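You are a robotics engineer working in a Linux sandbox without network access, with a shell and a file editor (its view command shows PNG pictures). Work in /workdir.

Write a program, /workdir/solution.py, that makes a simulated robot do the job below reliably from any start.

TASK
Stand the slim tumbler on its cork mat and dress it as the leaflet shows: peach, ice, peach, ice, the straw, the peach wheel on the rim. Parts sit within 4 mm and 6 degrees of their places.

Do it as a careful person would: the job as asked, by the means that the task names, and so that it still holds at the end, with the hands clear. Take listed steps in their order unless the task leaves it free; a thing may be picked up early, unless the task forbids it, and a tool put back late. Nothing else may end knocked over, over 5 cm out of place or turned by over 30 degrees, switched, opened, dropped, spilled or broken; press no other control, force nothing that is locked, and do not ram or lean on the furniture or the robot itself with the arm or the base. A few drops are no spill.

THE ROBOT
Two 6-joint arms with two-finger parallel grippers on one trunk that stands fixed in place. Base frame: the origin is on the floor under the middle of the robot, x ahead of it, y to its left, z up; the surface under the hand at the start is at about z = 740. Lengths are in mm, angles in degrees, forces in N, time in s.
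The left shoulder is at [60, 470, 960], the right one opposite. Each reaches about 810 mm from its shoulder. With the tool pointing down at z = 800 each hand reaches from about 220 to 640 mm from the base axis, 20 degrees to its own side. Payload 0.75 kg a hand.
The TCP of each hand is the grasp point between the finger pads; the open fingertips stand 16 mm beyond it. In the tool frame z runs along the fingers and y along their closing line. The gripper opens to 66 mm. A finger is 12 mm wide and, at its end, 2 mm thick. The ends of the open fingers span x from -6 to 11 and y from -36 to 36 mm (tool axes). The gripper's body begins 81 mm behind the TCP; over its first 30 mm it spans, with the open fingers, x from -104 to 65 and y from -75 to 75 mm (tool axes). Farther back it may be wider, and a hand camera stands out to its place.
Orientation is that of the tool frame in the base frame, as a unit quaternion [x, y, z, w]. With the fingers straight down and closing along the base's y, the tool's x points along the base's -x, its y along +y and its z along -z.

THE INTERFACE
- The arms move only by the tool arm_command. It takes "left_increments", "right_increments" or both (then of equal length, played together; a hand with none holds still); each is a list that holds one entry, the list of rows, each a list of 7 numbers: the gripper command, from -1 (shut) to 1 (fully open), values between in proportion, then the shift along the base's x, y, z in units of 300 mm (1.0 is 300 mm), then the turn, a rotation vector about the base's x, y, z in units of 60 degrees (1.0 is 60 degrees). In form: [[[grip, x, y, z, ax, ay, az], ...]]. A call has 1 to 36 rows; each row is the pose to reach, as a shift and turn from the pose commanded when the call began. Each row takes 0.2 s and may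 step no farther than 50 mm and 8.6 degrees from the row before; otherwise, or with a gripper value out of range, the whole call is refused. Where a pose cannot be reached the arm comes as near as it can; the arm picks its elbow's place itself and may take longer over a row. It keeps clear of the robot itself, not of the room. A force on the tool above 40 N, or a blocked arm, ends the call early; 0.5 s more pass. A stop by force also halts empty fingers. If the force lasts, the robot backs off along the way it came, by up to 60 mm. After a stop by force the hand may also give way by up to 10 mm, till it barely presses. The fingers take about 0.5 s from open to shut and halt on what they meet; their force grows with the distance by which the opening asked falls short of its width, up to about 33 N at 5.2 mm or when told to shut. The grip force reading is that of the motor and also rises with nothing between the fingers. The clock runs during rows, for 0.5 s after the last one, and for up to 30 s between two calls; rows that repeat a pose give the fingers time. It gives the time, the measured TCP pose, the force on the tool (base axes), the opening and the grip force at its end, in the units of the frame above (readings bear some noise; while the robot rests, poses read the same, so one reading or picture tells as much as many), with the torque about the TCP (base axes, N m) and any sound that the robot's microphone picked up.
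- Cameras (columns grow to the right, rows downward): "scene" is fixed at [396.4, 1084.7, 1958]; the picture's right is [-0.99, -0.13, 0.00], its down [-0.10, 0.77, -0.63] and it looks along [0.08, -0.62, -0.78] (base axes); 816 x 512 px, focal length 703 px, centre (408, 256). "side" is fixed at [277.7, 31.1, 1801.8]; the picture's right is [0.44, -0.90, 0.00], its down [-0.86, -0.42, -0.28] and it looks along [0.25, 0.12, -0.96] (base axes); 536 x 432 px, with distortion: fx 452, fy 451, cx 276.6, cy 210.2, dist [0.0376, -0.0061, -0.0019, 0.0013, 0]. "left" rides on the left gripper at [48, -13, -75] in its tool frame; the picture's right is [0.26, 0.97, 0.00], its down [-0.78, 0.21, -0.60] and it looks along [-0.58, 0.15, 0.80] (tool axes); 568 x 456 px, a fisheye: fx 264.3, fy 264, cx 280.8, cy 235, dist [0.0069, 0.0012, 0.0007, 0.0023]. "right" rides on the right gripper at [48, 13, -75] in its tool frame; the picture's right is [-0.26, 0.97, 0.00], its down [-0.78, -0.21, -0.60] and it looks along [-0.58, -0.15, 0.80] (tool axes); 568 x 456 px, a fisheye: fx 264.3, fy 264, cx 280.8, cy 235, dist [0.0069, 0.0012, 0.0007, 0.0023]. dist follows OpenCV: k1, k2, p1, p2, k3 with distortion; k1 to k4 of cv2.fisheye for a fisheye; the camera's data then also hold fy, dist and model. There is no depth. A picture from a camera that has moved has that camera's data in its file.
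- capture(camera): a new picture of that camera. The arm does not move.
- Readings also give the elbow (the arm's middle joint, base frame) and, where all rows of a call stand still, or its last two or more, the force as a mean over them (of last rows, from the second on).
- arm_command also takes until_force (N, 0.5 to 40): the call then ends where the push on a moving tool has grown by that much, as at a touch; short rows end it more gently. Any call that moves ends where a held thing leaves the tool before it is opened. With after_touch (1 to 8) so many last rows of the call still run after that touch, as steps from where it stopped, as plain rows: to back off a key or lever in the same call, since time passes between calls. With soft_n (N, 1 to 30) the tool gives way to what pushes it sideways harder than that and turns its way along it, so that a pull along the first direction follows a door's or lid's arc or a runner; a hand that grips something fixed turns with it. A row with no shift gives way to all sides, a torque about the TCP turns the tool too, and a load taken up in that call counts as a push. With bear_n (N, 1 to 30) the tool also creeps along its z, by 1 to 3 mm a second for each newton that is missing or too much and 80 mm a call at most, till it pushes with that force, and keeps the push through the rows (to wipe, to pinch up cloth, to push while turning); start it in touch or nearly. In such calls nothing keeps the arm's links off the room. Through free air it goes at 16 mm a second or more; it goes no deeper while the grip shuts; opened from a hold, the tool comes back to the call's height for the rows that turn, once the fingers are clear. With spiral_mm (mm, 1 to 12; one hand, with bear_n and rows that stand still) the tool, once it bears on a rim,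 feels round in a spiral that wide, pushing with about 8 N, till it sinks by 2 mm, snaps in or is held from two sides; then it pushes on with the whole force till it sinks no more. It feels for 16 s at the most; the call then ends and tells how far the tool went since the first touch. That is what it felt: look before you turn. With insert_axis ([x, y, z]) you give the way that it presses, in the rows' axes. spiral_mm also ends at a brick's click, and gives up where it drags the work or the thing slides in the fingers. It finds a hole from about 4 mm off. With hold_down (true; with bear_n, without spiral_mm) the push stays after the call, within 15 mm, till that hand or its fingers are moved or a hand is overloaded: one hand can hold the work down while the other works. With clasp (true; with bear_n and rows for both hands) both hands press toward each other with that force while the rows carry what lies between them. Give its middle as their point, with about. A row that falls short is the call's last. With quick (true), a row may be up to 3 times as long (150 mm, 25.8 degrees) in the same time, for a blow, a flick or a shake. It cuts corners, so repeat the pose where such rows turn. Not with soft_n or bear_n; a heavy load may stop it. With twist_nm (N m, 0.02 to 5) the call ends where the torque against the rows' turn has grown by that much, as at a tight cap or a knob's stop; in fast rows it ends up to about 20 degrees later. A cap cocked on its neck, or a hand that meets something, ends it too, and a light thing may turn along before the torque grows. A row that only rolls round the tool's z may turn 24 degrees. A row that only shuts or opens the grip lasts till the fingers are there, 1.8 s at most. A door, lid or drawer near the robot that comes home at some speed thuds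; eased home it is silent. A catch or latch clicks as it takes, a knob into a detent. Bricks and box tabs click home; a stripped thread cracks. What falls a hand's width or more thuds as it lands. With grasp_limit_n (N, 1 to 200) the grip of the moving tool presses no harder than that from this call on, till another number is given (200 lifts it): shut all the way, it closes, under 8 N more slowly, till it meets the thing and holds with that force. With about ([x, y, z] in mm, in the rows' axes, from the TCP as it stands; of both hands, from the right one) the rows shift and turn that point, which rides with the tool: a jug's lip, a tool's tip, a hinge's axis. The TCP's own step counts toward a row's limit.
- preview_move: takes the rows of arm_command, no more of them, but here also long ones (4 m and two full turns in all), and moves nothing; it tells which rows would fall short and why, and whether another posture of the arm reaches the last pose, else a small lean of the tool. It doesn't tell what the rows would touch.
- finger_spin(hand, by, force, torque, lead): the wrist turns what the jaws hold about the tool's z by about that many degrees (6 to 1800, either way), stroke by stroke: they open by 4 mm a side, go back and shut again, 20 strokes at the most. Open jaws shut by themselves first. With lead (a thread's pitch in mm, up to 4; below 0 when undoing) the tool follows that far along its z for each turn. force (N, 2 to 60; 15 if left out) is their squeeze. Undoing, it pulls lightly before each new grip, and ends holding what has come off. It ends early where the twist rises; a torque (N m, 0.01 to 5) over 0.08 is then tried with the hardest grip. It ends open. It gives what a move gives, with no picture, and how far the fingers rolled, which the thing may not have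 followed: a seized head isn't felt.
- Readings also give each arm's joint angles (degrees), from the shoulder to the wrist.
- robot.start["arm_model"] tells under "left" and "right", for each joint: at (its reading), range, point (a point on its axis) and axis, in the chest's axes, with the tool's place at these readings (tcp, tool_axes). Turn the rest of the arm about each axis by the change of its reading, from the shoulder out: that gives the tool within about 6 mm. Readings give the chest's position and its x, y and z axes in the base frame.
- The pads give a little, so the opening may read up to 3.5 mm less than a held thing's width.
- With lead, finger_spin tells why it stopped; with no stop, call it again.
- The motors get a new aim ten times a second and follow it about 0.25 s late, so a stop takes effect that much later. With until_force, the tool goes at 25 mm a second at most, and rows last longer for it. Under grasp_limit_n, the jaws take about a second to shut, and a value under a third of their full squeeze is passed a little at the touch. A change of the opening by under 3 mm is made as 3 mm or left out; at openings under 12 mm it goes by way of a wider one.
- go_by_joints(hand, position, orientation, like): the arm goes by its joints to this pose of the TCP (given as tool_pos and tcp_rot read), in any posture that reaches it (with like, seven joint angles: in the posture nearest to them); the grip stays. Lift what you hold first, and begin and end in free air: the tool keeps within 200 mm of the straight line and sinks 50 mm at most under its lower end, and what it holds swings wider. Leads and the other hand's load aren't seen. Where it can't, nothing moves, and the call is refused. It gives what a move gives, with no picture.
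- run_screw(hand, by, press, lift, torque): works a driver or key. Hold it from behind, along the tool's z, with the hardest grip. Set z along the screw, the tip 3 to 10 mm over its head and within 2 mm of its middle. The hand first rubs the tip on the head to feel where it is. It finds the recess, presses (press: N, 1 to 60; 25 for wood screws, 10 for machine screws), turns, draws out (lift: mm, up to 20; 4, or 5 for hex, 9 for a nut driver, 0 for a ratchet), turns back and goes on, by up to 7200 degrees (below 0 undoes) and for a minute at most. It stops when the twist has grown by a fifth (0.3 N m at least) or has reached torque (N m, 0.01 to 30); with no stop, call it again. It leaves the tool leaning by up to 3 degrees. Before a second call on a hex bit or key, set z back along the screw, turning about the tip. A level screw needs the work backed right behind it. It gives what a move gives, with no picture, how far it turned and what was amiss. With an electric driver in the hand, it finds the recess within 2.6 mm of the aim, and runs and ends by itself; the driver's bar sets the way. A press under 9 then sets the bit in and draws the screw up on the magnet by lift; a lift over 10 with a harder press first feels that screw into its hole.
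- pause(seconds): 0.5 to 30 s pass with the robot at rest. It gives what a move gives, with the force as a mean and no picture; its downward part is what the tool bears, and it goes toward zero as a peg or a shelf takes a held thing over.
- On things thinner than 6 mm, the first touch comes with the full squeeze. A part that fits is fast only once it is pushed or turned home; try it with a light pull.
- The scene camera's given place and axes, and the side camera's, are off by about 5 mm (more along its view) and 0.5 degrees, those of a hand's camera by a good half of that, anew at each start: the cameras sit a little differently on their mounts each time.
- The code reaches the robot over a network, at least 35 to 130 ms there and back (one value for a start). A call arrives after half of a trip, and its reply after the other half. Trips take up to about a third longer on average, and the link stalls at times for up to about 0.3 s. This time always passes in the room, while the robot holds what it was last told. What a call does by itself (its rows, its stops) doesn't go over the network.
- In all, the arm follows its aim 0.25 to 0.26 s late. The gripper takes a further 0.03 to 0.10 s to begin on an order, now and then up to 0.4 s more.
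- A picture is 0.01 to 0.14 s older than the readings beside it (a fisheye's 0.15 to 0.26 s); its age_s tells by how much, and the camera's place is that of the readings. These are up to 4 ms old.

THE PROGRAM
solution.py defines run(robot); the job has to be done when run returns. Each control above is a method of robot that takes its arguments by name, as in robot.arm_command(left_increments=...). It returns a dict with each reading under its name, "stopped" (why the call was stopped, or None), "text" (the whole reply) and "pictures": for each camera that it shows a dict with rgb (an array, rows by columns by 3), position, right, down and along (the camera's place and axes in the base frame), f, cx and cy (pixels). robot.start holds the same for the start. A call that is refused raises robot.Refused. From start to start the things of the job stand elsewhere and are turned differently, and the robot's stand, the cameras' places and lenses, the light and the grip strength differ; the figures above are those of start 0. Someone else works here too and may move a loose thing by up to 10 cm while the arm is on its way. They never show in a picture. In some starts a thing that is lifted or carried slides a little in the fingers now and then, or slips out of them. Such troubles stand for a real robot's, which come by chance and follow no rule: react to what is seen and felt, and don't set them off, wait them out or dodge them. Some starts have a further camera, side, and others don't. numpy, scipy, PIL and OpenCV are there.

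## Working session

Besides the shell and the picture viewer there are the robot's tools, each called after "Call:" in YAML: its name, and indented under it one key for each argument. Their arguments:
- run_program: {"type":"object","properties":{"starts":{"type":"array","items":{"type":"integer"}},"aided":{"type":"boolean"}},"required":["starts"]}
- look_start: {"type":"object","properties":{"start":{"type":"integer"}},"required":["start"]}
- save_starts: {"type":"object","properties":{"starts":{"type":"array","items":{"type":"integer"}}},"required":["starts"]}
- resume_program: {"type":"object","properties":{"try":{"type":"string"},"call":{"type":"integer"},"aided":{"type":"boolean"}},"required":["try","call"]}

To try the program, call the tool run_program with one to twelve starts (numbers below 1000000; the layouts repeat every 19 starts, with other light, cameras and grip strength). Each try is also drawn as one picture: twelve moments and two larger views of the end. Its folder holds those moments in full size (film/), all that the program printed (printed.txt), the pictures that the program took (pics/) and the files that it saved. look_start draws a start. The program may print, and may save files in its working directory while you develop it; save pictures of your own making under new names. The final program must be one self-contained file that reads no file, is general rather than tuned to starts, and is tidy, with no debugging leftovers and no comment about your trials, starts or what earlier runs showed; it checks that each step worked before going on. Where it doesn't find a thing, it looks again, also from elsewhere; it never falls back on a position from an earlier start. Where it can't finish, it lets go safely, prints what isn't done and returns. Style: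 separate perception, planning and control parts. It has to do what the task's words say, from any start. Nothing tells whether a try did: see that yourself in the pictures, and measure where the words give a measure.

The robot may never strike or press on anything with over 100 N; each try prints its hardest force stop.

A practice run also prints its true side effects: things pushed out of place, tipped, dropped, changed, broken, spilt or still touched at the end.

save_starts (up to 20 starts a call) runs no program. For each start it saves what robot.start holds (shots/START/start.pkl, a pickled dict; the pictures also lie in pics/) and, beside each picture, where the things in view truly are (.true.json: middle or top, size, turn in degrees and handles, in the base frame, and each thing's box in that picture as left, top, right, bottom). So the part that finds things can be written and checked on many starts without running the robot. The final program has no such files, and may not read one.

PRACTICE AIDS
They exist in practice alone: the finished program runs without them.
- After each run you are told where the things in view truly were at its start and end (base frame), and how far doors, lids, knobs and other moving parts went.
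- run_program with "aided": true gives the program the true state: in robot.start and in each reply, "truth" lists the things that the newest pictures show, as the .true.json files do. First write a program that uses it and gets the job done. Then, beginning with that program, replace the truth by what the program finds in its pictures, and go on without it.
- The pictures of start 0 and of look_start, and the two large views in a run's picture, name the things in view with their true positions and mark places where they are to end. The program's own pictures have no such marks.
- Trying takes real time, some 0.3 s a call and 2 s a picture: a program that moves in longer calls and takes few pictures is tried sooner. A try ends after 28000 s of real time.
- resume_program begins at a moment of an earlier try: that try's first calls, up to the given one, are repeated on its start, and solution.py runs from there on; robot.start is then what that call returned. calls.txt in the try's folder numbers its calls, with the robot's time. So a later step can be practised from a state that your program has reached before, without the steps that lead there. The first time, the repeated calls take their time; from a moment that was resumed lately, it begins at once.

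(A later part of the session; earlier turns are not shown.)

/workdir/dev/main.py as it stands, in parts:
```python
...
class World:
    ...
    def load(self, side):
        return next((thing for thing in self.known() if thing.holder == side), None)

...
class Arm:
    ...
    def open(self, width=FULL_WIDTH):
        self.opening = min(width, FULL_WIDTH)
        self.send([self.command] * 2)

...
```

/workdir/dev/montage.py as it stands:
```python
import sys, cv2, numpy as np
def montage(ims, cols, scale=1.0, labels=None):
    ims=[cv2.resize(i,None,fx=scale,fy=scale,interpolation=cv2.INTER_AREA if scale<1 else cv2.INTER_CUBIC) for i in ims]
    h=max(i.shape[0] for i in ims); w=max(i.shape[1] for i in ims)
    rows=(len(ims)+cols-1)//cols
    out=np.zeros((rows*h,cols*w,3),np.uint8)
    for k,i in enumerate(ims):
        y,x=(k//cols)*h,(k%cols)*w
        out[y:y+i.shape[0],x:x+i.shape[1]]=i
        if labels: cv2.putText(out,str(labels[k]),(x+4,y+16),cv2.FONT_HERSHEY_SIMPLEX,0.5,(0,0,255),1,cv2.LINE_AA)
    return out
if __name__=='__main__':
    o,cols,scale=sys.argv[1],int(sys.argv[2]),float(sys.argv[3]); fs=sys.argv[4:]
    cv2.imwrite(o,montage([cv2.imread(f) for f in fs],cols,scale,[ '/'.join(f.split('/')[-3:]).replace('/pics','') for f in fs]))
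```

```bash
cd /workdir && cat src/p2_perception.py | sed -n 330,600p; cat src/p3_eyes.py
```

```text
    def true_joints(self):
        return self.joints + self.error_terms() @ self.errors

    def tool(self):
        """The tool's true pose, and its twist per unit of each error."""
        true, J, _ = self.kinematics.forward(self.true_joints())
        return true @ inverse(self.kinematics.forward(self.joints)[0]) @ self.reading, J @ self.error_terms()


class World:
    """A Kalman filter over the poses of the cameras and things and over the arms' errors."""
    THINGS = {"mat": MAT, "glass": GLASS, "board": BOARD, "pan": PAN, "stand": STAND, "peach 1": PEACH,
              "peach 2": PEACH, "wheel": WHEEL, "ice 1": ICE, "ice 2": ICE, "straw": STRAW}

    def __init__(self, start):
        self.cov = np.zeros((0, 0))
        self.arms, self.cameras, self.told_mounts, self.gains = {}, {}, {}, {}
        for side in SIDES:
            spreads = np.r_[ArmModel.OFFSET, ArmModel.SAG, ArmModel.WOBBLE]
            self.arms[side] = ArmModel(start, side, self.add_unknowns(spreads))
        for name, data in start["pictures"].items():
            camera = self.cameras[name] = Body(name, None, self.add_unknowns(np.zeros(6)))
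            told = Picture(name, data).pose
            if name in SIDES:
                self.told_mounts[name] = inverse(self.arms[name].reading) @ told
                self.put(camera, self.told_mounts[name], [3, 3, 3, 0.25, 0.25, 0.25], name)
            else:
                self.put(camera, told, [6, 6, 7, 0.5, 0.5, 0.5])
        self.things = {name: Body(name, kind, self.add_unknowns(np.zeros(6))) for name, kind in self.THINGS.items()}

    def add_unknowns(self, spreads):
        span = slice(len(self.cov), len(self.cov) + len(spreads))
        self.cov = np.pad(self.cov, (0, len(spreads)))
        self.loosen(span, spreads)
        return span

    def loosen(self, span, spreads, lever=None):
        """Adds doubt. For a pose, the turns may be about a point that lies a lever short of its origin."""
        root = np.diag(spreads) if lever is None else twists_at(lever, np.diag(spreads))
        self.cov[span, span] += root @ root.T

    def put(self, body, T, spreads, holder=None):
        """Starts a body's estimate anew."""
        body.pose, body.holder = T, holder
        self.cov[body.span], self.cov[:, body.span] = 0, 0
        self.loosen(body.span, spreads)

    def lose(self, thing):
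        if thing.pose is not None:
            thing.last_place = self.place(thing)
        thing.pose, thing.holder = None, None

    def known(self):
        return [thing for thing in self.things.values() if thing.pose is not None]

    def tool(self, side):
        return self.arms[side].tool()[0]

    def where(self, body):
        return body.pose if body.holder is None else self.tool(body.holder) @ body.pose

    def place(self, body):
        return self.where(body)[:3, 3]

    def load(self, side):
        return next((thing for thing in self.known() if thing.holder == side), None)

    def read(self, reply):
        """Takes new readings. The farther an arm has moved, the less is known of its wobble."""
        for arm in self.arms.values():
            before = arm.joints
            arm.read(reply)
            kept = np.exp(-length(arm.joints - before) / 25 - 0.02)
            wobble = slice(arm.span.stop - 6, arm.span.stop)
            arm.errors[12:] *= kept
            self.cov[wobble] *= kept
            self.cov[:, wobble] *= kept
            self.loosen(wobble, ArmModel.WOBBLE * np.sqrt(1 - kept ** 2))

    def sensitivity(self, body, point):
        """The body's twist about a point for a unit of each unknown."""
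        G = np.zeros((6, len(self.cov)))
        axes = np.eye(3)
        if body.holder is not None:
            arm = self.arms[body.holder]
            tool, J = arm.tool()
            G[:, arm.span], axes = twists_at(point - tool[:3, 3], J), tool[:3, :3]
        if body.span is not None:
            G[:, body.span] = twists_at(point - self.where(body)[:3, 3], np.kron(np.eye(2), axes))
        return G

    def correct(self, change):
        for arm in self.arms.values():
            arm.errors += change[arm.span]
        for body in [*self.cameras.values(), *self.known()]:
            body.pose = nudged(body.pose, change[body.span])

    def develop(self, name, data):
        """Makes a Picture of a camera's data."""
        picture = Picture(name, data)
        if name in SIDES:
            self.arms[name].reading = picture.pose @ inverse(self.told_mounts[name])
        picture.pose = self.where(self.cameras[name])
        picture.field = picture.blind.copy()
        if name in SIDES:
            self.cover_fingers(picture, picture.blind, name)
        self.gains[name] = picture.balance(self.gains.get(name, np.ones(3, np.float32)))
        return picture

    def cover_fingers(self, picture, mask, side):
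        for sign, part in itertools.product((-1, 1), range(len(FINGER_CUTS) - 1)):
            picture.cover(mask, placed(self.tool(side), finger_part(self.arms[side].width, sign, part)), 3)

    def ground(self, point):
        """The height of what a thing at this place would stand on."""
        for name, floor, reach in (("board", 0, (85, 55)), ("pan", -10, (68, 43)), ("mat", -MAT_RECESS, (8, 8))):
            base = self.things[name]
            if base.pose is not None and (abs(placed(inverse(base.pose), point)[:2]) < reach).all():
                return base.pose[2, 3] + floor
        return TABLE

    def inside(self, name, points):
        """Which of the points lie within the glass or the stand."""
        vessel = self.things[name]
        if vessel.pose is None:
            return np.zeros(len(points), bool)
        local = placed(inverse(self.where(vessel)), points)
        return (np.hypot(local[:, 0], local[:, 1]) < GLASS_BORE) & (local[:, 2] < vessel.kind.bulk[:, 2].max())

    def hidden(self, picture, thing, T=None):
        """The mask of where the thing can't be made out: at pose T, or wherever it may be."""
        mask, pan = picture.blind.copy(), self.things["pan"]
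        for side in set(SIDES) - {picture.camera, thing.holder}:
            self.cover_fingers(picture, mask, side)
        if thing.kind is STRAW and T is not None:
            points = placed(T, STRAW.bulk)
            if self.inside("stand", points).any():
                picture.cover(mask, points[self.inside("stand", points)], 10)
            return mask
        if thing.kind is ICE and pan.pose is not None:
            mask |= picture.region(placed(pan.pose, PAN.shape), 5) > picture.region(placed(pan.pose, PAN_FLOOR), 0)
        for other in self.known():
            at = self.where(other)
            nearer = T is None or length(at[:3, 3] - picture.eye) < length(T[:3, 3] - picture.eye)
            if other is not thing and other.kind.tall and nearer:
                picture.cover(mask, placed(at, other.kind.bulk), 2)
        return mask

    def measure(self, picture, thing, hidden=None, search=True, part=None):
        """Fits a thing, or a part of it, to the picture and, if it fits, corrects the estimate.

        Returns True if it was seen, False if it is missing, and None if the picture does not tell.
        """
        camera = self.cameras[picture.camera]
        picture.pose, T = self.where(camera), self.where(thing)
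        H = self.sensitivity(thing, T[:3, 3]) - self.sensitivity(camera, T[:3, 3])
        variances, axes = np.linalg.eigh(H @ self.cov @ H.T)
        spreads = np.sqrt(np.maximum(variances, 1e-8))
        if thing.kind is STRAW and self.inside("glass", placed(T, STRAW.bulk)).any():
            if thing.holder is not None:
                return None
            part = STRAW_END
        hidden = self.hidden(picture, thing, T) if hidden is None else hidden
        fit = thing.fit = match(picture, part or thing.kind, T, axes * spreads, hidden, search)
        if fit.visible < 0.35 * thing.kind.share:
            return None
        if fit.values @ fit.values > 36:
            return False
        if fit.support < 0.5:
            return None if fit.contrast > 0.35 else False
        gain = self.cov @ H.T @ axes / spreads
        self.correct(gain @ fit.values)
        self.cov -= gain @ (np.eye(6) - fit.covariance) @ gain.T
        picture.pose = self.where(camera)
        return True

    def observe(self, picture, things):
        """Measures the things in turn. A large correction is refined in a second pass."""
        prior, before = self.cov.copy(), picture.pose
        seen = {thing: self.measure(picture, thing) for thing in things}
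        if length(twist_between(before, picture.pose)[3:]) > 0.8:
            self.cov = prior
            for thing in sorted(things, key=lambda thing: not seen[thing]):
                seen[thing] = self.measure(picture, thing, search=not seen[thing])
        return seen

    def measure_foot(self, picture):
        """Measures the glass by where its foot hides the mat."""
        glass, mat = self.things["glass"], self.things["mat"]
        on_mat = cv2.erode(picture.region(placed(mat.pose, MAT.shape), 0), np.ones((9, 9)))
        core = picture.region(placed(self.where(glass), np.vstack([ring(25, 22 - GLASS_HEIGHT), ring(25, 0)])), 0)
        return self.measure(picture, glass, picture.blind | 1 - on_mat | core, part=FOOT)

    def calibrate_mount(self, picture):
        """Finds how a hand's camera sits from where it shows the fingertips."""
        side = picture.camera
        width = self.arms[side].width
        prior = self.cov.copy()
        for search, sign in itertools.product((True, False), (-1, 1)):
            if sign < 0:
                self.cov = prior.copy()
            tip = Body("fingertip", Kind(finger_part(width, sign, 0), "dark", 60), None)
            tip.pose, tip.holder = np.eye(4), side
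            hidden = picture.field.copy()
            picture.pose = self.where(self.cameras[side])
            picture.cover(hidden, placed(self.tool(side), finger_part(width, sign, 1)), 2)
            if not self.measure(picture, tip, hidden, search):
                return False
        return True


# ======================================================================================
# Perception: searching
# ======================================================================================

WORK_AREA = ((280.0, -300.0), (820.0, 760.0))


def around(point, reach):
    return np.maximum(point[:2] - reach, WORK_AREA[0]), np.minimum(point[:2] + reach, WORK_AREA[1])


def blobs(picture, kind, z, area, hidden, count):
    """The likeliest places at height z for a blob of this kind."""
    cell = 2.0
    grid = np.stack(np.meshgrid(*(np.arange(a - 80, b + 80, cell) for a, b in zip(*area)), [z], indexing="ij"), -1)
    grid = grid[:, :, 0]
    uv = picture.pixels(grid).astype(np.float32)
    seen = (nearest(hidden, uv) == 0).astype(np.float32)
    shown = cv2.remap(picture.shown(kind), uv[..., 0], uv[..., 1], cv2.INTER_LINEAR) * seen
    r = np.hypot(*np.meshgrid(*[np.arange(-60, 61) * cell] * 2)) / kind.radius
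    inside, outside = (abs(r - 0.95) < 0.15, abs(r - 1.5) < 0.2) if kind is GLASS else (r < 0.9, abs(r - 1.4) < 0.25)

    def mean(region):
        weights = region.astype(np.float32) / region.sum()
        return cv2.filter2D(shown, -1, weights) / np.maximum(cv2.filter2D(seen, -1, weights), 0.6)

    score = mean(inside) - mean(outside)
    score[((grid[..., :2] < area[0]) | (grid[..., :2] > area[1])).any(-1)] = 0
    places = []
    while len(places) < count and score.max() > 0.08:
        places.append(grid[np.unravel_index(score.argmax(), score.shape)])
        score[np.linalg.norm(grid - places[-1], axis=-1) < kind.radius] = 0
    return places


def best_turn(picture, kind, place, spreads, hidden):
    """Fits a thing near a place, however it is turned. Returns a score and the pose."""
    root, best = np.diag(spreads), (0.0, None)
    for yaw in np.arange(0, kind.period or 1, 22.5):
        T = pose(place, turn(yaw * UP))
        fit = match(picture, kind, T, root, hidden)
        if fit.visible > 0.45 and fit.contrast * fit.support > best[0]:
            best = (fit.contrast * fit.support, nudged(T, root @ fit.values))
    return best


def candidates(picture, kind, z, area, hidden, count=6):
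    """Upright things of this kind in the picture, best first, as (score, pose)."""
    slack = 0.15 * kind.radius + 2
    spreads = [slack, slack, 0.3, 0.3, 0.3, 5.0 if kind.period else 1e-3]
    found = [best_turn(picture, kind, place, spreads, hidden) for place in blobs(picture, kind, z, area, hidden, count)]
    return sorted(found, key=lambda item: -item[0])

class Eyes:
    """Takes pictures and keeps the world up to date with them."""
    SURE = 0.42     # the least score of a find

    def __init__(self, robot, world):
        self.robot, self.world = robot, world
        self.picture, self.calibrated = None, set()
        self.last_inside, self.stripes = None, None

    def capture(self, camera):
        data = self.robot.capture(camera=camera)["pictures"][camera]
        self.picture = self.world.develop(camera, data)
        if camera in SIDES and camera not in self.calibrated and self.world.calibrate_mount(self.picture):
            self.calibrated.add(camera)
        return self.picture

    def look(self, camera, picture=None):
        """Measures the known things in a new picture, the large ones first. Returns which of them it shows."""
        self.picture = picture or self.capture(camera)
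        things = [thing for thing in self.world.known()
                  if thing.kind is not ICE or length(self.world.place(thing) - self.picture.eye) < 300]
        seen = defaultdict(lambda: None, self.world.observe(self.picture, things))
        straw = self.world.things["straw"]
        if straw.holder is not None and camera in SIDES and seen[straw] is not False:
            self.track_straw(straw)
        return seen

    def spot(self, thing, area=WORK_AREA, ground=TABLE):
        """Searches the last picture for a thing and, if it is there, takes it into the world."""
        world, picture, kind = self.world, self.picture, thing.kind
        hidden = world.hidden(picture, thing)
        taken = [world.place(other) for other in world.known() if other.kind.channel == kind.channel]
        for score, T in candidates(picture, kind, ground + kind.height, area, hidden):
            if score > self.SURE and all(length(T[:2, 3] - place[:2]) > 20 for place in taken):
                ray = T[:3, 3] - picture.eye
                T = shifted(T, ray * (world.ground(T[:3, 3]) + kind.height - T[2, 3]) / ray[2])
                tilt = 1.5 if kind is ICE else 0.3
                world.put(thing, T, [25, 25, 0.5, tilt, tilt, 8 if kind.period else 0])
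                if world.measure(picture, thing, search=False):
                    return True
                thing.pose = None
        return False

    def spot_at(self, thing, T, spreads):
        """Searches the last picture for a thing near a pose."""
        self.world.put(thing, T, spreads)
        if not self.world.measure(self.picture, thing):
            thing.pose = None
        return thing.pose is not None

    def spot_in_glass(self, piece, depth):
        """Finds the piece that is new in the last picture, which looks down into the glass.

        Returns its pose from the middle of the rim, or None.
        """
        picture, rim, kind = self.picture, self.world.place(self.world.things["glass"]), piece.kind
        marks = ring(GLASS_BORE, -120, 8)
        if kind is ICE:
            earlier, earlier_rim = self.last_inside
            picture.compare(earlier, rim + marks, earlier_rim + marks)
            kind = replace(kind, channel="change", level=35)
        hidden = picture.blind | 1 - picture.region(rim + ring(GLASS_BORE - 1, -18), 0)
        score, T = best_turn(picture, kind, rim - depth * UP, [4, 4, 1.5, 6, 6, 8], hidden)
        print("in glass", piece.name, round(score, 2), T is not None and (T[:3, 3] - rim, round(wrapped(bearing(T[:3, 0]), 90))))  # dbg
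        if score < 0.12:
            return None
        self.last_inside = picture, rim
        return shifted(T, -rim)

    def spot_straw_in_glass(self, straw, tip):
        """Searches the last picture for the straw, which stands on this point in the glass."""
        world, picture = self.world, self.picture
        grid = np.stack(np.meshgrid(*[np.arange(-25, 25, 0.7)] * 2, [0]), -1).reshape(-1, 3)
        axes = unit(world.place(world.things["glass"]) + grid[np.linalg.norm(grid, axis=1) < GLASS_BORE - 1] - tip)
        scores = (abs(picture.stripes(tip, axes, STRAW_LENGTH - np.arange(3 * STRIPE_PITCH)))
                  - 0.5 * picture.redness(tip, axes, STRAW_LENGTH + np.arange(2, 14)).mean(1))
        axis = axes[np.argmax(scores)]
        print("straw in glass", round(scores.max(), 2), round(angle_between(axis, UP), 1), tip + 95 * axis - world.place(world.things["glass"]))  # dbg
        if scores.max() > 0.12:
            world.put(straw, pose(tip + STRAW_LENGTH / 2 * axis, turn_onto(UP, axis)), [2, 2, 0.5, 1, 1, 0])
        return scores.max() > 0.12

    def shows_load(self, thing):
        """Whether the last picture has the held straw or wheel next to the pads."""
        picture, T = self.picture, self.world.where(thing)
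        if thing.kind is STRAW:
            along = placed(inverse(thing.pose), PAD)[2] - 10 - np.arange(STRIPE_PITCH)
            print("load", thing.name, round(abs(picture.stripes(T[:3, 3], T[:3, 2], along)), 2))  # dbg
            return abs(picture.stripes(T[:3, 3], T[:3, 2], along)) > 0.08
        region = picture.region(placed(T, thing.kind.shape), 0) > picture.blind
        return region.any() and picture.shown(thing.kind)[region].mean() > 0.3

    def track_straw(self, straw):
        """Corrects the held straw by its stripes: its lean toward the camera, and its slide in the fingers."""
        world, picture = self.world, self.picture
        tool, T = world.tool(straw.holder), world.where(straw)
        pads = placed(tool, PAD)
        gripped = placed(inverse(T), pads)[2]
        along = np.arange(STRAW_LENGTH / 2 - 10, 6 - STRAW_LENGTH / 2, -0.5)
        points = placed(T, along[:, None] * UP)
        sunk = world.inside("glass", points)
        clear = (nearest(picture.blind, picture.pixels(points)) == 0) & (abs(along - gripped) > 5) & ~sunk
        if sunk.any():
            off = (placed(T, -STRAW_LENGTH / 2 * UP) - world.place(world.things["glass"])) * [1, 1, 0]
            beyond_wall = max(length(off) - (GLASS_BORE - STRAW_RADIUS), 0)
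            T = swung(T, pads, np.degrees(beyond_wall / (gripped + STRAW_LENGTH / 2)) * np.cross(UP, unit(off)))
        elif picture.camera == "left" and clear.sum() > 150:
            axis = unit(np.cross(picture.eye - pads, T[:3, 2]))
            T = max((swung(T, pads, angle * axis) for angle in np.arange(-6, 6, 0.1)),
                    key=lambda T: abs(picture.stripes(T[:3, 3], T[:3, 2], along[clear])))
        below = along[clear & (along < gripped)][:76]
        if picture.camera == straw.holder and len(below) > 30:
            stripes = picture.stripes(T[:3, 3], T[:3, 2], below)
            self.stripes = self.stripes or stripes
            likely = 3.5 if sunk.any() else -3.5
            slid = np.angle(stripes / self.stripes) * STRIPE_PITCH / (2 * np.pi)
            T = T @ pose((likely + wrapped(slid - likely, STRIPE_PITCH)) * UP)
        straw.pose = inverse(tool) @ T
```

```bash
cd /workdir && cat src/p4_planning.py; cat dev/x_straw.py dev/res.sh dev/harness.py dev/stub.py
```

```text
# ======================================================================================
# Planning
# ======================================================================================

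FULL_WIDTH = 66.0


class Trouble(Exception):
    """A step did not work out."""


def hand_at(point, heading, lean, bank=0.0):
    """The pose with the pads at the point and the fingers leaning along the heading. Unbanked, they close level."""
    ahead, c, s = direction(heading), np.cos(np.radians(lean)), np.sin(np.radians(lean))
    x, z = -c * ahead - s * UP, s * ahead - c * UP
    R = turn(bank * ahead) @ np.array([x, np.cross(z, x), z]).T
    return pose(point - R @ PAD, R)


def holding(held, T, heading=None):
    """The hand's pose that brings its load to pose T. A round load is turned to give the hand this heading."""
    if heading is not None:
        T = T @ pose(rotation=turn((heading - heading_of(inverse(held))) * UP))
    return T @ inverse(held)


def centred(held, kind):
    """A thing's pose in the tool frame once the pads have closed on it."""
    if kind is STRAW:
        held = pose(PAD, turn_onto(held[:3, 2], held[:3, 2] * [1, 0, 1])) @ shifted(held, -PAD)
    if kind.period:
        face = max(np.vstack([held[:3, :3].T, -held[:3, :3].T]), key=lambda normal: normal[1])
        held = pose(held[:3, 3], turn_onto(face, [0, 1, 0]) @ held[:3, :3])
    return shifted(held, [0, -held[1, 3], 0])


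def heading_of(T):
    return bearing(T[:3, 1]) - 90


def widest_gap(obstacles):
    """The side of the glass on which the straw has most room. Obstacles are (points, how far they give way)."""
    hulls = [(cv2.convexHull(points[:, :2].astype(np.float32)), give) for points, give in obstacles]
    sides = np.arange(0, 360, 4.0)
    rooms = np.array([[give - cv2.pointPolygonTest(hull, (GLASS_BORE - STRAW_RADIUS) * direction(side)[:2], True)
                       for hull, give in hulls] for side in sides]) - STRAW_RADIUS
    risks = sum(np.roll(np.exp(-rooms / 1.5).sum(1), k) for k in range(-2, 3))
    print("gap", sides[np.argmin(risks)], rooms[np.argmin(risks)])  # dbg
    return float(sides[np.argmin(risks)])


@lru_cache(maxsize=64)
def hand_boxes(width):
    """Boxes round the gripper in the tool frame, as pairs of corners."""
    boxes = [((-108, -25, -150), (-30, 25, -80)), ((-42, -75, -140), (42, 75, -80)),
             ((35, -28, -110), (66, 28, -62)), ((-38, -38, -240), (38, 38, -140))]
    cuts = np.array([[z, *xs, ys[1]] for z, xs, ys in FINGER_CUTS[::-1]])
    levels = (16.4, 12, 8, 3, -3, -9, -15, -22, -30, -40, -52, -82)
    for z1, z0 in zip(levels, levels[1:]):
        x0, x1, thick = (np.interp(z0, cuts[:, 0], column) for column in cuts.T[1:])
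        boxes += [((x0, width / 2, z0), (x1, width / 2 + thick, z1)),
                  ((x0, -width / 2 - thick, z0), (x1, -width / 2, z1))]
    return np.array(boxes, float)


def box_points(boxes, spacing):
    return np.vstack([np.stack(np.meshgrid(*(np.linspace(a, b, 2 + int((b - a) / spacing)) for a, b in zip(*box))),
                               -1).reshape(-1, 3) for box in boxes])


def distance_to_boxes(points, boxes):
    outside = np.maximum(boxes[:, 0] - points[:, None], points[:, None] - boxes[:, 1])
    return float(np.sqrt((np.maximum(outside, 0) ** 2).sum(-1).min()))


class Planner:
    """Picks poses and routes for one arm."""
    LONGEST_REACH = 594.0   # from shoulder to wrist

    def __init__(self, world, side):
        self.world, self.side = world, side
        self.model = world.arms[side]
        self.kinematics = self.model.kinematics

    def outward(self, point):
        return bearing(point - self.kinematics.shoulder)

    def wrist(self, T):
        """The wrist's place as seen from the shoulder."""
        return placed(T, [0, 0, -200]) - self.kinematics.shoulder

    def within_reach(self, T):
        """The pose, drawn in toward the shoulder as far as is needed."""
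        wrist = self.wrist(T)
        excess = length(wrist[:2]) - np.sqrt((self.LONGEST_REACH - 3) ** 2 - wrist[2] ** 2)
        return shifted(T, -max(excess, 0) * direction(bearing(wrist)))

    def view(self, point, height, lean=15.0, swing=0.0):
        """A pose from which the hand's camera sees a point well."""
        heading = self.outward(point) + swing
        ahead = (height + 70) * np.tan(np.radians(lean + 8)) - 65
        return self.within_reach(hand_at(point + height * UP - ahead * direction(heading), heading, lean))

    def view_down(self, point):
        """A pose with the hand's camera at the point, from where it sees what is right below."""
        mount = self.world.cameras[self.side].pose[:3, 3]
        spin = pose(rotation=turn(-90 * UP))
        options = [(lean / 5, pose(point - T[:3, :3] @ mount, T[:3, :3]))
                   for lean in range(15, 45, 5) for T in [hand_at(point, self.outward(point), lean) @ spin]]
        return self.choose(options, FULL_WIDTH, rise=0.0)

    def present(self):
        return self.kinematics.solve(self.world.tool(self.side), self.model.true_joints())

    def posture(self, T):
        """The joints for a pose, with the elbow up and the wrist bent the usual way."""
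        joints = self.kinematics.solve(T, [-bearing(self.wrist(T)), 30, 70, 0, 60, 0])
        if joints[4] < 0:
            joints[3:] = joints[3] + 180, -joints[4], joints[5] + 180
        return wrapped(joints)

    def strain(self, T):
        """How awkward a pose is for the arm; infinite if it is out of reach."""
        reach = length(self.wrist(T))
        if reach > self.LONGEST_REACH:
            return np.inf
        joints, limits = self.posture(T), self.kinematics.limits
        miss = length(twist_between(self.kinematics.forward(joints)[0], T))
        if miss > 0.5 or joints[4] < 12 or (joints < limits[:, 0] + 8).any() or (joints > limits[:, 1] - 8).any():
            return np.inf
        return max(reach - 555, 0) / 4 + max(30 - joints[4], 0) / 2 + max(abs(joints[5]) - 60, 0) / 30

    def clearance(self, T, width, ignore=()):
        """The least gap that the hand and its load leave to the things and the table."""
        boxes, to_tool = hand_boxes(width), inverse(T)
        gaps = [placed(T, box_points(boxes, 1e3))[:, 2].min() - TABLE]
        loads = [placed(T @ thing.pose, thing.kind.bulk) for thing in self.world.known() if thing.holder == self.side]
        for thing in self.world.known():
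            if thing not in ignore and thing.holder != self.side:
                at, bulk = self.world.where(thing), thing.kind.bulk
                gaps.append(distance_to_boxes(placed(to_tool @ at, bulk), boxes))
                bounds = np.array([[bulk.min(0), bulk.max(0)]])
                gaps += [distance_to_boxes(placed(inverse(at), load), bounds) for load in loads]
        for other in self.world.arms.values():
            at = self.world.tool(other.side)
            if other is not self.model and length(at[:3, 3] - T[:3, 3]) < 350:
                gaps.append(distance_to_boxes(placed(to_tool @ at, box_points(hand_boxes(other.width), 25)), boxes))
        return min(gaps)

    def choose(self, options, width, ignore=(), rise=60.0):
        """The best of (cost, pose, ...) options that the hand can come down to from above."""
        best, best_cost = None, np.inf
        for option in sorted(options, key=lambda option: option[0]):
            cost, T = option[:2]
            if cost >= best_cost:
                break
            cost += max(self.strain(T), self.strain(shifted(T, rise * UP)))
            if cost < best_cost:
                gap = min(self.clearance(shifted(T, dz * UP), width, ignore) for dz in (0, rise / 2, rise))
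                cost += np.inf if gap < 2 else 2 * max(12 - gap, 0)
                if cost < best_cost:
                    best, best_cost = option, cost
        if best is None:
            raise Trouble("no pose is in reach and clear")
        return best[1:] if len(best) > 2 else best[1]

    def line(self, joints, goal, step=26.0):
        """Joint steps that take the tool straight to the goal."""
        start = self.kinematics.forward(joints)[0]
        way = twist_between(start, goal)
        count = int(np.ceil(max(length(way[:3]) / step, length(way[3:]) / min(5.5, step / 2), 1)))
        path = []
        for k in range(1, count + 1):
            joints = self.kinematics.solve(nudged(start, way * k / count), joints)
            path.append(joints)
        return path

    def sweep(self, joints, goal, step=26.0):
        """Even joint steps to the goal."""
        way = self.posture(goal) - joints
        speeds = np.array([self.kinematics.forward(joints + f * way)[1] @ way for f in np.linspace(0, 1, 7)])
        count = int(np.ceil(max(np.linalg.norm(speeds[:, :3], axis=1).max() / step,
                                np.linalg.norm(speeds[:, 3:], axis=1).max() / 5.5, abs(way).max() / 9, 1)))
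        return [joints + way * k / count for k in range(1, count + 1)]

    def route(self, goal, width, level=False, step=26.0, gap=14.0, ignore=()):
        """Up, across and down to the goal, as low as is clear. With level, a load stays upright."""
        joints, here = self.present(), self.world.tool(self.side)
        ends = min(self.clearance(here, width, ignore), self.clearance(goal, width, ignore))
        for height in max(here[2, 3], goal[2, 3]) + np.arange(0, 260, 15):
            first, second = (self.within_reach(shifted(T, (height - T[2, 3]) * UP)) for T in (here, goal))
            up = self.line(joints, first, step) if height > here[2, 3] + 1 else []
            across = (self.line if level else self.sweep)(up[-1] if up else joints, second, step)
            wanted = gap if height > max(here[2, 3], goal[2, 3]) else min(gap, max(ends - 1, 8))
            if all(self.clearance(self.kinematics.forward(q)[0], width, ignore) >= wanted for q in across):
                return up + across + (self.line(across[-1], goal, step) if height > goal[2, 3] + 1 else [])
        raise Trouble("no clear route")

import sys; sys.path.insert(0,'/workdir/dev')
import harness, numpy as np
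class Fin(Exception): pass
def entry(r):
    import main as m
    J=harness.load_state(m,r,'/workdir/runs/024_start2/state_50.pkl'); arm=J.right
    def shut(f):
        for ask in (5.5,5,4.5,4,3.5,3,2.5,2,1.5,1):
            o=[]
            for frm,lim in ((12,2),(12,2),(12,4),(12,4),(16,3),(16,3)):
                arm.open(frm); w0=arm.width; arm.opening=ask; arm.send([arm.command]*3,grasp_limit_n=lim); rep=r.log[-1][2]
                o.append(f"{w0:.1f}>{arm.width:.1f}/{rep['right_finger_force']:.1f}")
            print('ask',ask,*o)
            if arm.width<3.3: break
        arm.open(); raise Fin
    arm.shut=shut
    try: J.fetch_straw()
    except Fin: pass
def run(robot): harness.run(robot,entry)
#!/bin/bash
# res.sh RUNFOLDER CALL FIRST [LAST]
cat > /workdir/solution.py <<F
import sys; sys.path.insert(0,'/workdir/dev')
import harness
def run(robot): harness.run(robot,harness.resumer('/workdir/runs/$1/state_$2.pkl',$3,${4:-99}))
F
import sys, pickle, shutil, traceback, time, numpy as np, builtins
np.set_printoptions(precision=1,suppress=True,linewidth=190)
QUIET=False
class Rec:
    def __init__(s,robot): s.r=robot; s.start=robot.start; s.Refused=robot.Refused; s.log=[]
    def __getattr__(s,name):
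        def call(**kw):
            try: rep=getattr(s.r,name)(**kw)
            except s.Refused as e: s.log.append((name,kw,('refused',str(e)))); raise
            s.log.append((name,kw,rep))
            if rep.get('stopped'): print('  STOP',rep['stopped'])
            return rep
        return call
def run(robot,entry=None):
    shutil.copy('/workdir/dev/main.py','main_used.py')
    import main
    r=Rec(robot); pr=builtins.print; t0=time.process_time()
    dbg=open('dbg.txt','w')
    def p(*a,**k):
        pr(f'[{len(r.log)}]',*a,file=dbg,flush=True)
        if not QUIET and str(a[0]).startswith(('Try','Not','slid')): pr(f'[{len(r.log)}]',*a,**k)
    main.print=p
    try: (entry or main.run)(r)
    except Exception: traceback.print_exc(file=sys.stdout)
    finally:
        pr('calls',len(r.log),'pics',sum(l[0]=='capture' for l in r.log),'cpu',round(time.process_time()-t0))
        pickle.dump((r.start,r.log),open('log.pkl','wb'))

KINDS='MAT GLASS BOARD PAN STAND PEACH ICE WHEEL STRAW'.split()
def save_state(m,job,path):
    class P(pickle.Pickler):
        def persistent_id(s,o):
            if o is job.robot: return 'robot'
            if isinstance(o,m.Kind):
                for k in KINDS:
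                    if o is getattr(m,k): return k
    pic=job.eyes.picture; job.eyes.picture=None
    P(open(path,'wb')).dump(job); job.eyes.picture=pic
def load_state(m,robot,path):
    class U(pickle.Unpickler):
        def persistent_load(s,k): return robot if k=='robot' else getattr(m,k)
    return U(open(path,'rb')).load()
def with_states(r):
    import main as m
    orig=m.Job.complete
    def complete(job,step):
        ok=orig(job,step); save_state(m,job,f'state_{len(r.log)}.pkl'); return ok
    m.Job.complete=complete
    try: m.run(r)
    finally: m.Job.complete=orig
def resumer(path,first,last=99,prep=None):
    def entry(r):
        import main as m
        job=load_state(m,r,path); open('resume.txt','w').write(repr((path,first,last)))
        steps=job.steps; job.steps=lambda:steps()[first:last]
        if prep: prep(m,job)
        orig=m.Job.complete
        def complete(j,step):
            ok=orig(j,step); s=j.__dict__.pop('steps'); save_state(m,j,f'state_{len(r.log)}.pkl'); j.steps=s; return ok
        m.Job.complete=complete
        try: job.run()
        finally: m.Job.complete=orig
    return entry
import sys; sys.path.insert(0,'/workdir/dev')
import harness
def run(robot): harness.run(robot,harness.with_states)
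```

```bash
cd /workdir && ls runs | tail -8; for k in 0 4 1 3; do echo == $k; grep -n -i -E "pinch|took straw|STOP" runs/028_start$k/dbg.txt | head -20; done; cat runs/028_start0/printed.txt | head -30; cat dev/lg.py
```

```text
024_start2
025_start2
026_start2
027_start2
028_start0
028_start1
028_start3
028_start4
== 0
12:[254] pinch 1.0 4.5
13:[254] took straw off [ 0.1  0.2 -0.5] width 4.5
18:[278] pinch 1.0 3.6
19:[278] took straw off [ 0.4  0.6 -0.6] width 3.6
22:[296] pinch 1.0 3.9
23:[296] took straw off [-1.4 -0.4 -0.1] width 3.9
== 4
2:[23] Trying again, as the left arm was stopped: stopped in row 5 (left hand): the held thing left the tool; the commanded pose is now the measured one.
13:[276] pinch 1.0 4.6
14:[276] took straw off [1.6 0.4 0.1] width 4.6
19:[302] pinch 1.0 4.6
20:[302] took straw off [0.  0.1 0.1] width 4.6
23:[322] pinch 1.0 4.3
24:[322] took straw off [ 1.2  0.5 -0.3] width 4.3
60:[385] pinch 1.0 4.8
61:[387] pinch 1.0 4.3
62:[387] took straw off [-1.2 -0.1 -0.5] width 4.3
66:[418] pinch 1.0 9.6
67:[420] pinch 1.0 9.6
68:[422] pinch 1.3 7.7
72:[444] pinch 1.0 7.7
76:[468] pinch 1.0 9.6
77:[470] pinch 1.0 7.7
== 1
11:[258] pinch 1.0 4.8
12:[260] pinch 1.0 4.8
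13:[262] pinch 1.3 4.4
14:[262] took straw off [-0.7 -0.6  0.2] width 4.4
17:[283] pinch 1.0 4.8
18:[285] pinch 1.0 4.4
19:[285] took straw off [-0.6  0.4 -0.6] width 4.4
55:[364] pinch 1.0 8.4
== 3
11:[248] pinch 1.0 4.7
12:[248] took straw off [ 1.1 -0.4 -0.1] width 4.7
15:[269] pinch 1.0 4.7
16:[269] took straw off [-1.1 -0.1 -0.4] width 4.7
52:[346] pinch 1.0 9.4
  STOP stopped in row 3 (right hand): the held thing left the tool; the commanded pose is now the measured one
[258] Trying again, as the straw has slipped out of the fingers.
[301] Trying again, as the straw has slipped out of the fingers.
[317] Trying again, as the straw is not to be found.
[332] Trying again, as the straw is not to be found.
[346] Trying again, as the straw is not to be found.
[346] Not done: the straw, the straw upright, the wheel
calls 346 pics 99 cpu 25
"""lg.py RUN from to [side]"""
from replay import *
a=sys.argv; st,log=pickle.load(open(folder(a[1])+'/log.pkl','rb')); side=a[4] if len(a)>4 else 'left'
for k,(n,kw,r) in enumerate(log):
    if int(a[2])<=k+1<=int(a[3]):
        if isinstance(r,tuple): print(k+1,r); continue
        if n=='capture': print(k+1,'capture',kw['camera']); continue
        rows=kw.get(side+'_increments',[[[np.nan]]])[0]
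        print(k+1,f"t{r['t']:.1f} rows {len(rows)} open {(rows[-1][0]+1)*33:.1f} lim {kw.get('grasp_limit_n')}",r[side+'_tool_pos'],'F',r[side+'_force'],'w',r[side+'_grip_width'],'ff',r[side+'_finger_force'],r['stopped'] or '')
```

```bash
cd /workdir/dev && python lg.py 28/0 250 259 right; echo; python lg.py 28/4 273 282 right; echo; python lg.py 28/3 245 252 right; echo; python lg.py 28/1 255 266 right; ls ../runs/028_start0; cat ../runs/028_start0/calls.txt | sed -n 250,260p
```

```text
250 t304.3 rows 2 open 40.0 lim None [616.1, -102.1, 855.1] F [-10.3, -3.9, 4.6] w 39.9 ff 0.1 
251 t305.3 rows 2 open 40.0 lim None [616.6, -102.0, 856.1] F [9.9, 5.0, -7.7] w 39.9 ff 0.1 
252 capture right
253 t306.6 rows 2 open 12.0 lim None [617.0, -102.1, 856.5] F [2.5, 2.0, -5.9] w 12.0 ff 0.0 
254 t308.6 rows 3 open 4.3 lim 2 [617.1, -101.8, 857.3] F [3.5, 1.9, -1.4] w 4.5 ff 0.2 stopped in row 3 (right hand): the held thing left the tool; the commanded pose is now the measured one
255 capture right
256 t311.1 rows 9 open 4.3 lim None [618.4, -102.2, 914.8] F [2.6, 0.3, -5.7] w 4.5 ff 0.1 
257 t314.8 rows 15 open 4.3 lim None [416.0, -8.8, 949.6] F [10.1, 9.1, -3.5] w 3.6 ff 0.1 
258 capture right
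259 t315.9 rows 2 open 13.6 lim None [416.2, -9.8, 949.0] F [7.9, 6.6, -3.7] w 13.5 ff 0.0 

273 t323.7 rows 2 open 40.0 lim None [572.7, -196.4, 849.4] F [2.8, 0.8, -6.6] w 40.1 ff 0.0 
274 t324.7 rows 2 open 40.0 lim None [573.1, -196.7, 848.9] F [-3.4, -2.0, 3.4] w 40.1 ff 0.0 
275 t325.8 rows 2 open 12.0 lim None [572.4, -196.9, 847.3] F [-5.3, -1.9, 2.9] w 12.0 ff 0.0 
276 t327.8 rows 3 open 4.3 lim 2 [572.8, -196.9, 847.5] F [-0.5, -0.4, 0.2] w 4.6 ff 0.2 stopped in row 3 (right hand): the held thing left the tool; the commanded pose is now the measured one
277 capture right
278 t330.3 rows 9 open 4.3 lim None [574.9, -195.6, 906.8] F [-0.1, 0.7, -6.8] w 4.6 ff 0.1 
279 t334.2 rows 16 open 4.3 lim None [423.4, -4.1, 944.8] F [-9.5, -8.8, -1.0] w 4.6 ff 0.0 
280 capture right
281 t335.3 rows 2 open 14.6 lim None [424.5, -4.4, 945.1] F [-9.1, -8.2, -1.0] w 14.6 ff 0.0 
282 t339.5 rows 18 open 14.6 lim None [446.6, -245.9, 1010.5] F [9.9, 5.7, 0.3] w 14.6 ff 0.1 

245 t297.4 rows 2 open 40.0 lim None [498.9, -99.7, 846.9] F [-0.5, -1.1, -6.7] w 40.0 ff 0.0 
246 t298.3 rows 2 open 40.0 lim None [498.0, -97.3, 849.8] F [-5.9, -3.8, 3.2] w 40.0 ff 0.1 
247 t299.5 rows 2 open 12.0 lim None [497.7, -96.8, 849.9] F [-6.0, -3.0, 2.0] w 11.9 ff 0.0 
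248 t300.9 rows 3 open 4.3 lim 2 [498.6, -96.7, 850.8] F [-5.2, -3.2, 0.6] w 4.7 ff 1.4 
249 capture right
250 t303.4 rows 9 open 4.3 lim None [500.5, -95.9, 915.8] F [-0.8, 0.8, -6.2] w 4.7 ff 1.5 
251 t306.4 rows 12 open 4.3 lim None [417.3, -0.1, 946.6] F [-9.8, -8.3, -0.8] w 4.7 ff 1.6 
252 capture right

255 t308.2 rows 2 open 40.0 lim None [573.2, -114.7, 851.2] F [6.1, 2.3, -7.6] w 39.9 ff 0.1 
256 t309.2 rows 2 open 40.0 lim None [573.0, -113.3, 851.3] F [-6.4, -4.5, 4.4] w 39.9 ff 0.1 
257 t310.6 rows 2 open 12.0 lim None [574.1, -113.3, 852.5] F [-4.6, -2.5, 3.0] w 12.0 ff 0.1 
258 t312.3 rows 3 open 4.3 lim 2 [573.8, -112.8, 852.4] F [-3.5, -2.4, 1.5] w 4.8 ff 2.0 
259 t313.7 rows 2 open 12.0 lim None [573.8, -112.9, 852.2] F [-1.1, -0.7, 0.3] w 12.0 ff 0.0 
260 t315.1 rows 3 open 4.3 lim 2 [573.9, -112.9, 852.2] F [-1.1, -0.3, 0.0] w 4.8 ff 2.5 
261 t316.2 rows 2 open 12.0 lim None [573.9, -112.9, 852.3] F [-0.9, -1.5, -0.2] w 11.8 ff 0.1 
262 t317.6 rows 3 open 4.0 lim 2 [574.0, -112.9, 852.4] F [0.3, -0.7, 0.8] w 4.4 ff 2.5 
263 capture right
264 t320.1 rows 9 open 4.0 lim None [573.6, -111.7, 916.5] F [6.2, 3.4, -6.9] w 4.4 ff 2.6 
265 t323.5 rows 14 open 4.0 lim None [417.6, -6.6, 943.8] F [0.1, 1.5, -6.1] w 4.4 ff 3.0 
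266 capture right
calls.txt
dbg.txt
film
film.png
log.pkl
main_used.py
pics
printed.txt
solution.py
state_146.pkl
state_191.pkl
state_237.pkl
state_3.pkl
state_346.pkl
state_46.pkl
state_93.pkl
250 304.3 s arm_command
251 305.3 s arm_command
252 305.3 s capture
253 306.6 s arm_command
254 308.6 s arm_command
255 308.6 s capture
256 311.1 s arm_command
257 314.8 s arm_command
258 314.8 s capture
259 315.9 s arm_command
260 320.1 s arm_command
```

```bash
cd /workdir/dev && cat show.py | head -40; cat crop.py | head -30; cat sm.sh; cat fin.py
```

```text
"""show.py RUN 'list of call numbers or None' [cols] [scale] [cur]"""
from replay import *
a=sys.argv; m,S,log=play(a[1],'cur' in a)
from util import *
want=eval(a[2]) if len(a)>2 else None
ims=[];lab=[]
for s in S:
    W=s['after']
    if want is None:
        o=[]
        for n,v in s['seen'].items():
            t=W.things[n]
            if v is None: continue
            tt=trues(s['truth'],n); e=''
            if tt:
                d=[W.where(t)[:3,3]-true_pose(x,t.kind)[:3,3] for x in tt]; e=str(min(d,key=length).round(1).tolist()).replace(' ','')
            o.append(f"{n[:2]+n[-1]}{'' if v else ' MISS'} {t.fit.support:.2f}{e}")
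        print(s['k'],s['pic'].camera[:2],' '.join(o))
    elif s['k'] in want or want=='all':
        k=float(a[4]) if len(a)>4 else 1
        ims.append(overlay(W,s['pic'],{W.things[n]:v for n,v in s['seen'].items()},k)); lab.append(s['k'])
if ims: cv2.imwrite('/workdir/tmp/a.png',montage(ims,int(a[3]) if len(a)>3 else 3,1,lab))
"""crop.py RUN calls x0 y0 x1 y1 scale cols"""
from replay import *
import cv2
from montage import montage
a=sys.argv; st,log=pickle.load(open(folder(a[1])+'/log.pkl','rb')); x0,y0,x1,y1=map(int,a[3:7]); ks=eval(a[2])
ims=[cv2.resize(np.ascontiguousarray(next(iter(log[k-1][2]['pictures'].values()))['rgb'][y0:y1,x0:x1,::-1]),None,fx=float(a[7]),fy=float(a[7]),interpolation=cv2.INTER_CUBIC) for k in ks]
cv2.imwrite('/workdir/tmp/a.png',montage(ims,int(a[8]),1,ks))
#!/bin/bash
# summary of runs
for d in /workdir/runs/$1_*; do echo "== $(basename $d)"; grep -v "  straw \|load\|  wheel\|pinch\|Trying\|took" $d/dbg.txt | cut -c1-110 | sed 's/array//; s/  */ /g' | tr '\n' ';'; echo; python /workdir/dev/fin.py $d; done
import sys,pickle,numpy as np
st,log=pickle.load(open(sys.argv[1]+'/log.pkl','rb')); last={}; pieces=[]
for n,kw,r in log:
    if n=='capture' and r.get('truth'):
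        for t in r['truth']: last[t['name']]=t
        g=last.get('slim sugared tumbler')
        if g:
            for t in r['truth']:
                if t['name'] in('peach piece','ice block') and np.linalg.norm(np.subtract(t['centre'],g['centre'])[:2])<15 and t['centre'][2]<880:
                    pieces=[p for p in pieces if abs(p['centre'][2]-t['centre'][2])>12]+[t]
if not last: sys.exit()
c=lambda n:np.array(last[n]['centre']); G=c('slim sugared tumbler'); o=[f"TRUE glass {(G-c('rimmed cork mat')-[0,0,80]).tolist()}"]
o+=[f"{p['name'][0]}{np.linalg.norm((p['centre']-G)[:2]):.0f}/z{p['centre'][2]:.0f}/t{p['tilt']}" for p in sorted(pieces,key=lambda p:p['centre'][2])]
for n in ('striped straw','peach wheel'):
    if n in last:
        d=c(n)-G; a=np.degrees(np.arctan2(d[1],d[0])); o.append(f"{n.split()[1]} r{np.hypot(*d[:2]):.0f} az{a:.0f} z{c(n)[2]:.0f} t{last[n]['tilt']}"+(f" yaw{(last[n]['yaw']-a+90)%180-90:.0f}" if 'wheel' in n else ''))
print(' '.join(o))
```

```bash
cd /workdir/dev && python - <<'E'
import pickle,numpy as np,cv2
from PIL import Image
ims=[]
for run,calls in (('028_start0',(252,255,258,279)),('028_start4',(272,277,280,303))):
    st,log=pickle.load(open(f'../runs/{run}/log.pkl','rb'))
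    row=[]
    for c in calls:
        while log[c-1][0]!='capture': c+=1
        r=log[c-1][2]; cam=log[c-1][1]['camera']
        im=r['pictures'][cam]['rgb'][60:420,130:460]
        row.append(im)
        print(run,c,cam,[ (t['name'],t.get('middle') or t.get('top'),t.get('size'),t.get('turn')) for t in r.get('truth',[]) if 'straw' in t['name']])
    ims.append(np.hstack(row))
Image.fromarray(np.vstack(ims)).save('../tmp/a.png')
E
```

```text
028_start0 252 right [('striped straw', None, [6.0, 6.0, 190.0], None), ('wooden straw stand', None, [50.0, 50.0, 50.0], None)]
028_start0 255 right [('striped straw', None, [6.0, 6.0, 190.0], None), ('wooden straw stand', None, [50.0, 50.0, 50.0], None)]
028_start0 258 right [('striped straw', None, [6.0, 6.0, 190.0], None), ('wooden straw stand', None, [50.0, 50.0, 50.0], None)]
028_start0 279 right [('striped straw', None, [6.0, 6.0, 190.0], None), ('wooden straw stand', None, [50.0, 50.0, 50.0], None)]
028_start4 277 right [('striped straw', None, [6.0, 6.0, 190.0], None), ('wooden straw stand', None, [50.0, 50.0, 50.0], None)]
028_start4 277 right [('striped straw', None, [6.0, 6.0, 190.0], None), ('wooden straw stand', None, [50.0, 50.0, 50.0], None)]
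028_start4 280 right [('striped straw', None, [6.0, 6.0, 190.0], None), ('wooden straw stand', None, [50.0, 50.0, 50.0], None)]
028_start4 303 right [('striped straw', None, [6.0, 6.0, 190.0], None), ('wooden straw stand', None, [50.0, 50.0, 50.0], None)]
```

View /workdir/tmp/a.png

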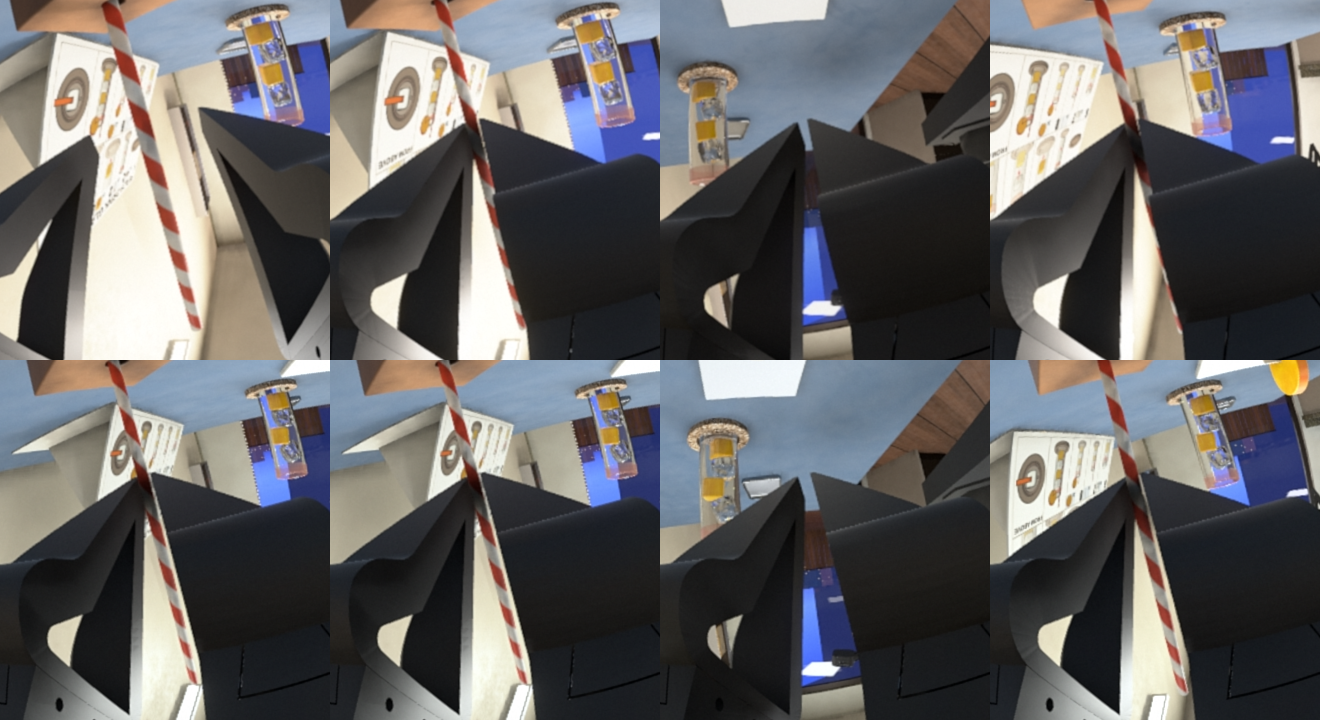

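```bash
cd /workdir && cat > dev/x_jaw.py <<'E'
import sys; sys.path.insert(0,'/workdir/dev')
import harness, numpy as np
def entry(r):
    def g(w,n=3,**k):
        rep=r.arm_command(right_increments=[[[w/33-1,0,0,0,0,0,0]]*n],**k); return rep['right_grip_width']
    f=open('jaw.txt','w')
    for lim in (200,10,7,2,1):
        for frm in (12,9,20):
            o=[]
            for ask in (5.6,5.4,5.2,5.0,4.8,4.6,4.4,4.2,5,5,5,5):
                w0=g(frm,2,grasp_limit_n=lim); w=g(ask,grasp_limit_n=lim); o.append(f"{w-ask:+.1f}")
            print('lim',lim,'from',frm,w0,*o,file=f)
    for lim in (200,2):
        o=[]
        for ask in (9.6,9.4,9.2,9,8.8,8.6,9,9,9,9):
            w0=g(14.5,2,grasp_limit_n=lim); w=g(ask,grasp_limit_n=lim); o.append(f"{w-ask:+.1f}")
        print('wheel lim',lim,*o,file=f)
        o=[]
        g(14,2)
        for ask in (8,7.5,7,6.5,6,5.7,5.4,5.1,4.8,4.5): o.append(f"{g(ask)-ask:+.1f}")
        print('creep lim',lim,*o,file=f)
    f.close()
def run(robot): harness.run(robot,entry)
E
cp dev/x_jaw.py solution.py
```

```text
(no output)
```

Call:
run_program:
  starts: [0,4]
  aided: true

```text
start 0: the program ran to its end; ended at 556 s after 422 calls; force stops 0; side effects: none; picture: runs/029_start0/film.png
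truly, at the start (base frame, mm): rimmed cork mat middle [588.0, 239.0, 745.0], turned -75.0 degrees; slim sugared tumbler middle [538.0, 382.0, 820.0], turned -92.0 degrees; peach piece middle [418.0, 125.0, 764.0], turned -91.0 degrees; ice block middle [678.0, 501.0, 760.0], turned -112.0 degrees; peach piece middle [456.0, 69.0, 764.0], turned -111.0 degrees; ice block middle [647.0, 450.0, 760.0], turned -126.0 degrees; peach wheel middle [418.0, 17.0, 786.0], turned -103.0 degrees; striped straw middle [611.0, -86.0, 841.0], turned -90.0 degrees; garnish board middle [430.0, 65.0, 761.0], turned -103.0 degrees
truly, at the end (base frame, mm): rimmed cork mat middle [588.0, 239.0, 745.0], turned -75.0 degrees; slim sugared tumbler middle [538.0, 382.0, 820.0], turned -92.0 degrees; peach piece middle [418.0, 125.0, 764.0], turned -91.0 degrees; ice block middle [678.0, 501.0, 760.0], turned -112.0 degrees; peach piece middle [456.0, 69.0, 764.0], turned -111.0 degrees; ice block middle [647.0, 450.0, 760.0], turned -126.0 degrees; peach wheel middle [418.0, 17.0, 786.0], turned -103.0 degrees; striped straw middle [611.0, -86.0, 841.0], turned -90.0 degrees; garnish board middle [430.0, 65.0, 761.0], turned -103.0 degrees
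calls 422 pics 0 cpu 1

start 4: the program ran to its end; ended at 590 s after 422 calls; force stops 0; side effects: none; picture: runs/029_start4/film.png
truly, at the start (base frame, mm): rimmed cork mat middle [574.0, 240.0, 745.0], turned -114.0 degrees; slim sugared tumbler middle [684.0, 384.0, 820.0], turned -123.0 degrees; peach piece middle [458.0, 144.0, 764.0], turned -99.0 degrees; ice block middle [592.0, 536.0, 760.0], turned -95.0 degrees; peach piece middle [489.0, 84.0, 764.0], turned -119.0 degrees; ice block middle [578.0, 479.0, 760.0], turned -109.0 degrees; peach wheel middle [444.0, 37.0, 786.0], turned -111.0 degrees; striped straw middle [574.0, -179.0, 841.0], turned -74.0 degrees; garnish board middle [462.0, 84.0, 761.0], turned -111.0 degrees; wooden straw stand middle [571.0, -178.0, 765.0], turned -74.0 degrees; steel ice pan middle [587.0, 508.0, 746.0], turned -103.0 degrees
truly, at the end (base frame, mm): rimmed cork mat middle [574.0, 240.0, 745.0], turned -114.0 degrees; slim sugared tumbler middle [684.0, 384.0, 820.0], turned -123.0 degrees; peach piece middle [458.0, 144.0, 764.0], turned -99.0 degrees; ice block middle [592.0, 536.0, 760.0], turned -95.0 degrees; peach piece middle [489.0, 84.0, 764.0], turned -119.0 degrees; ice block middle [578.0, 479.0, 760.0], turned -109.0 degrees; peach wheel middle [444.0, 37.0, 786.0], turned -111.0 degrees; striped straw middle [574.0, -179.0, 841.0], turned -74.0 degrees; garnish board middle [462.0, 84.0, 761.0], turned -111.0 degrees; wooden straw stand middle [571.0, -178.0, 765.0], turned -74.0 degrees; steel ice pan middle [587.0, 508.0, 746.0], turned -103.0 degrees
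calls 422 pics 0 cpu 1
```

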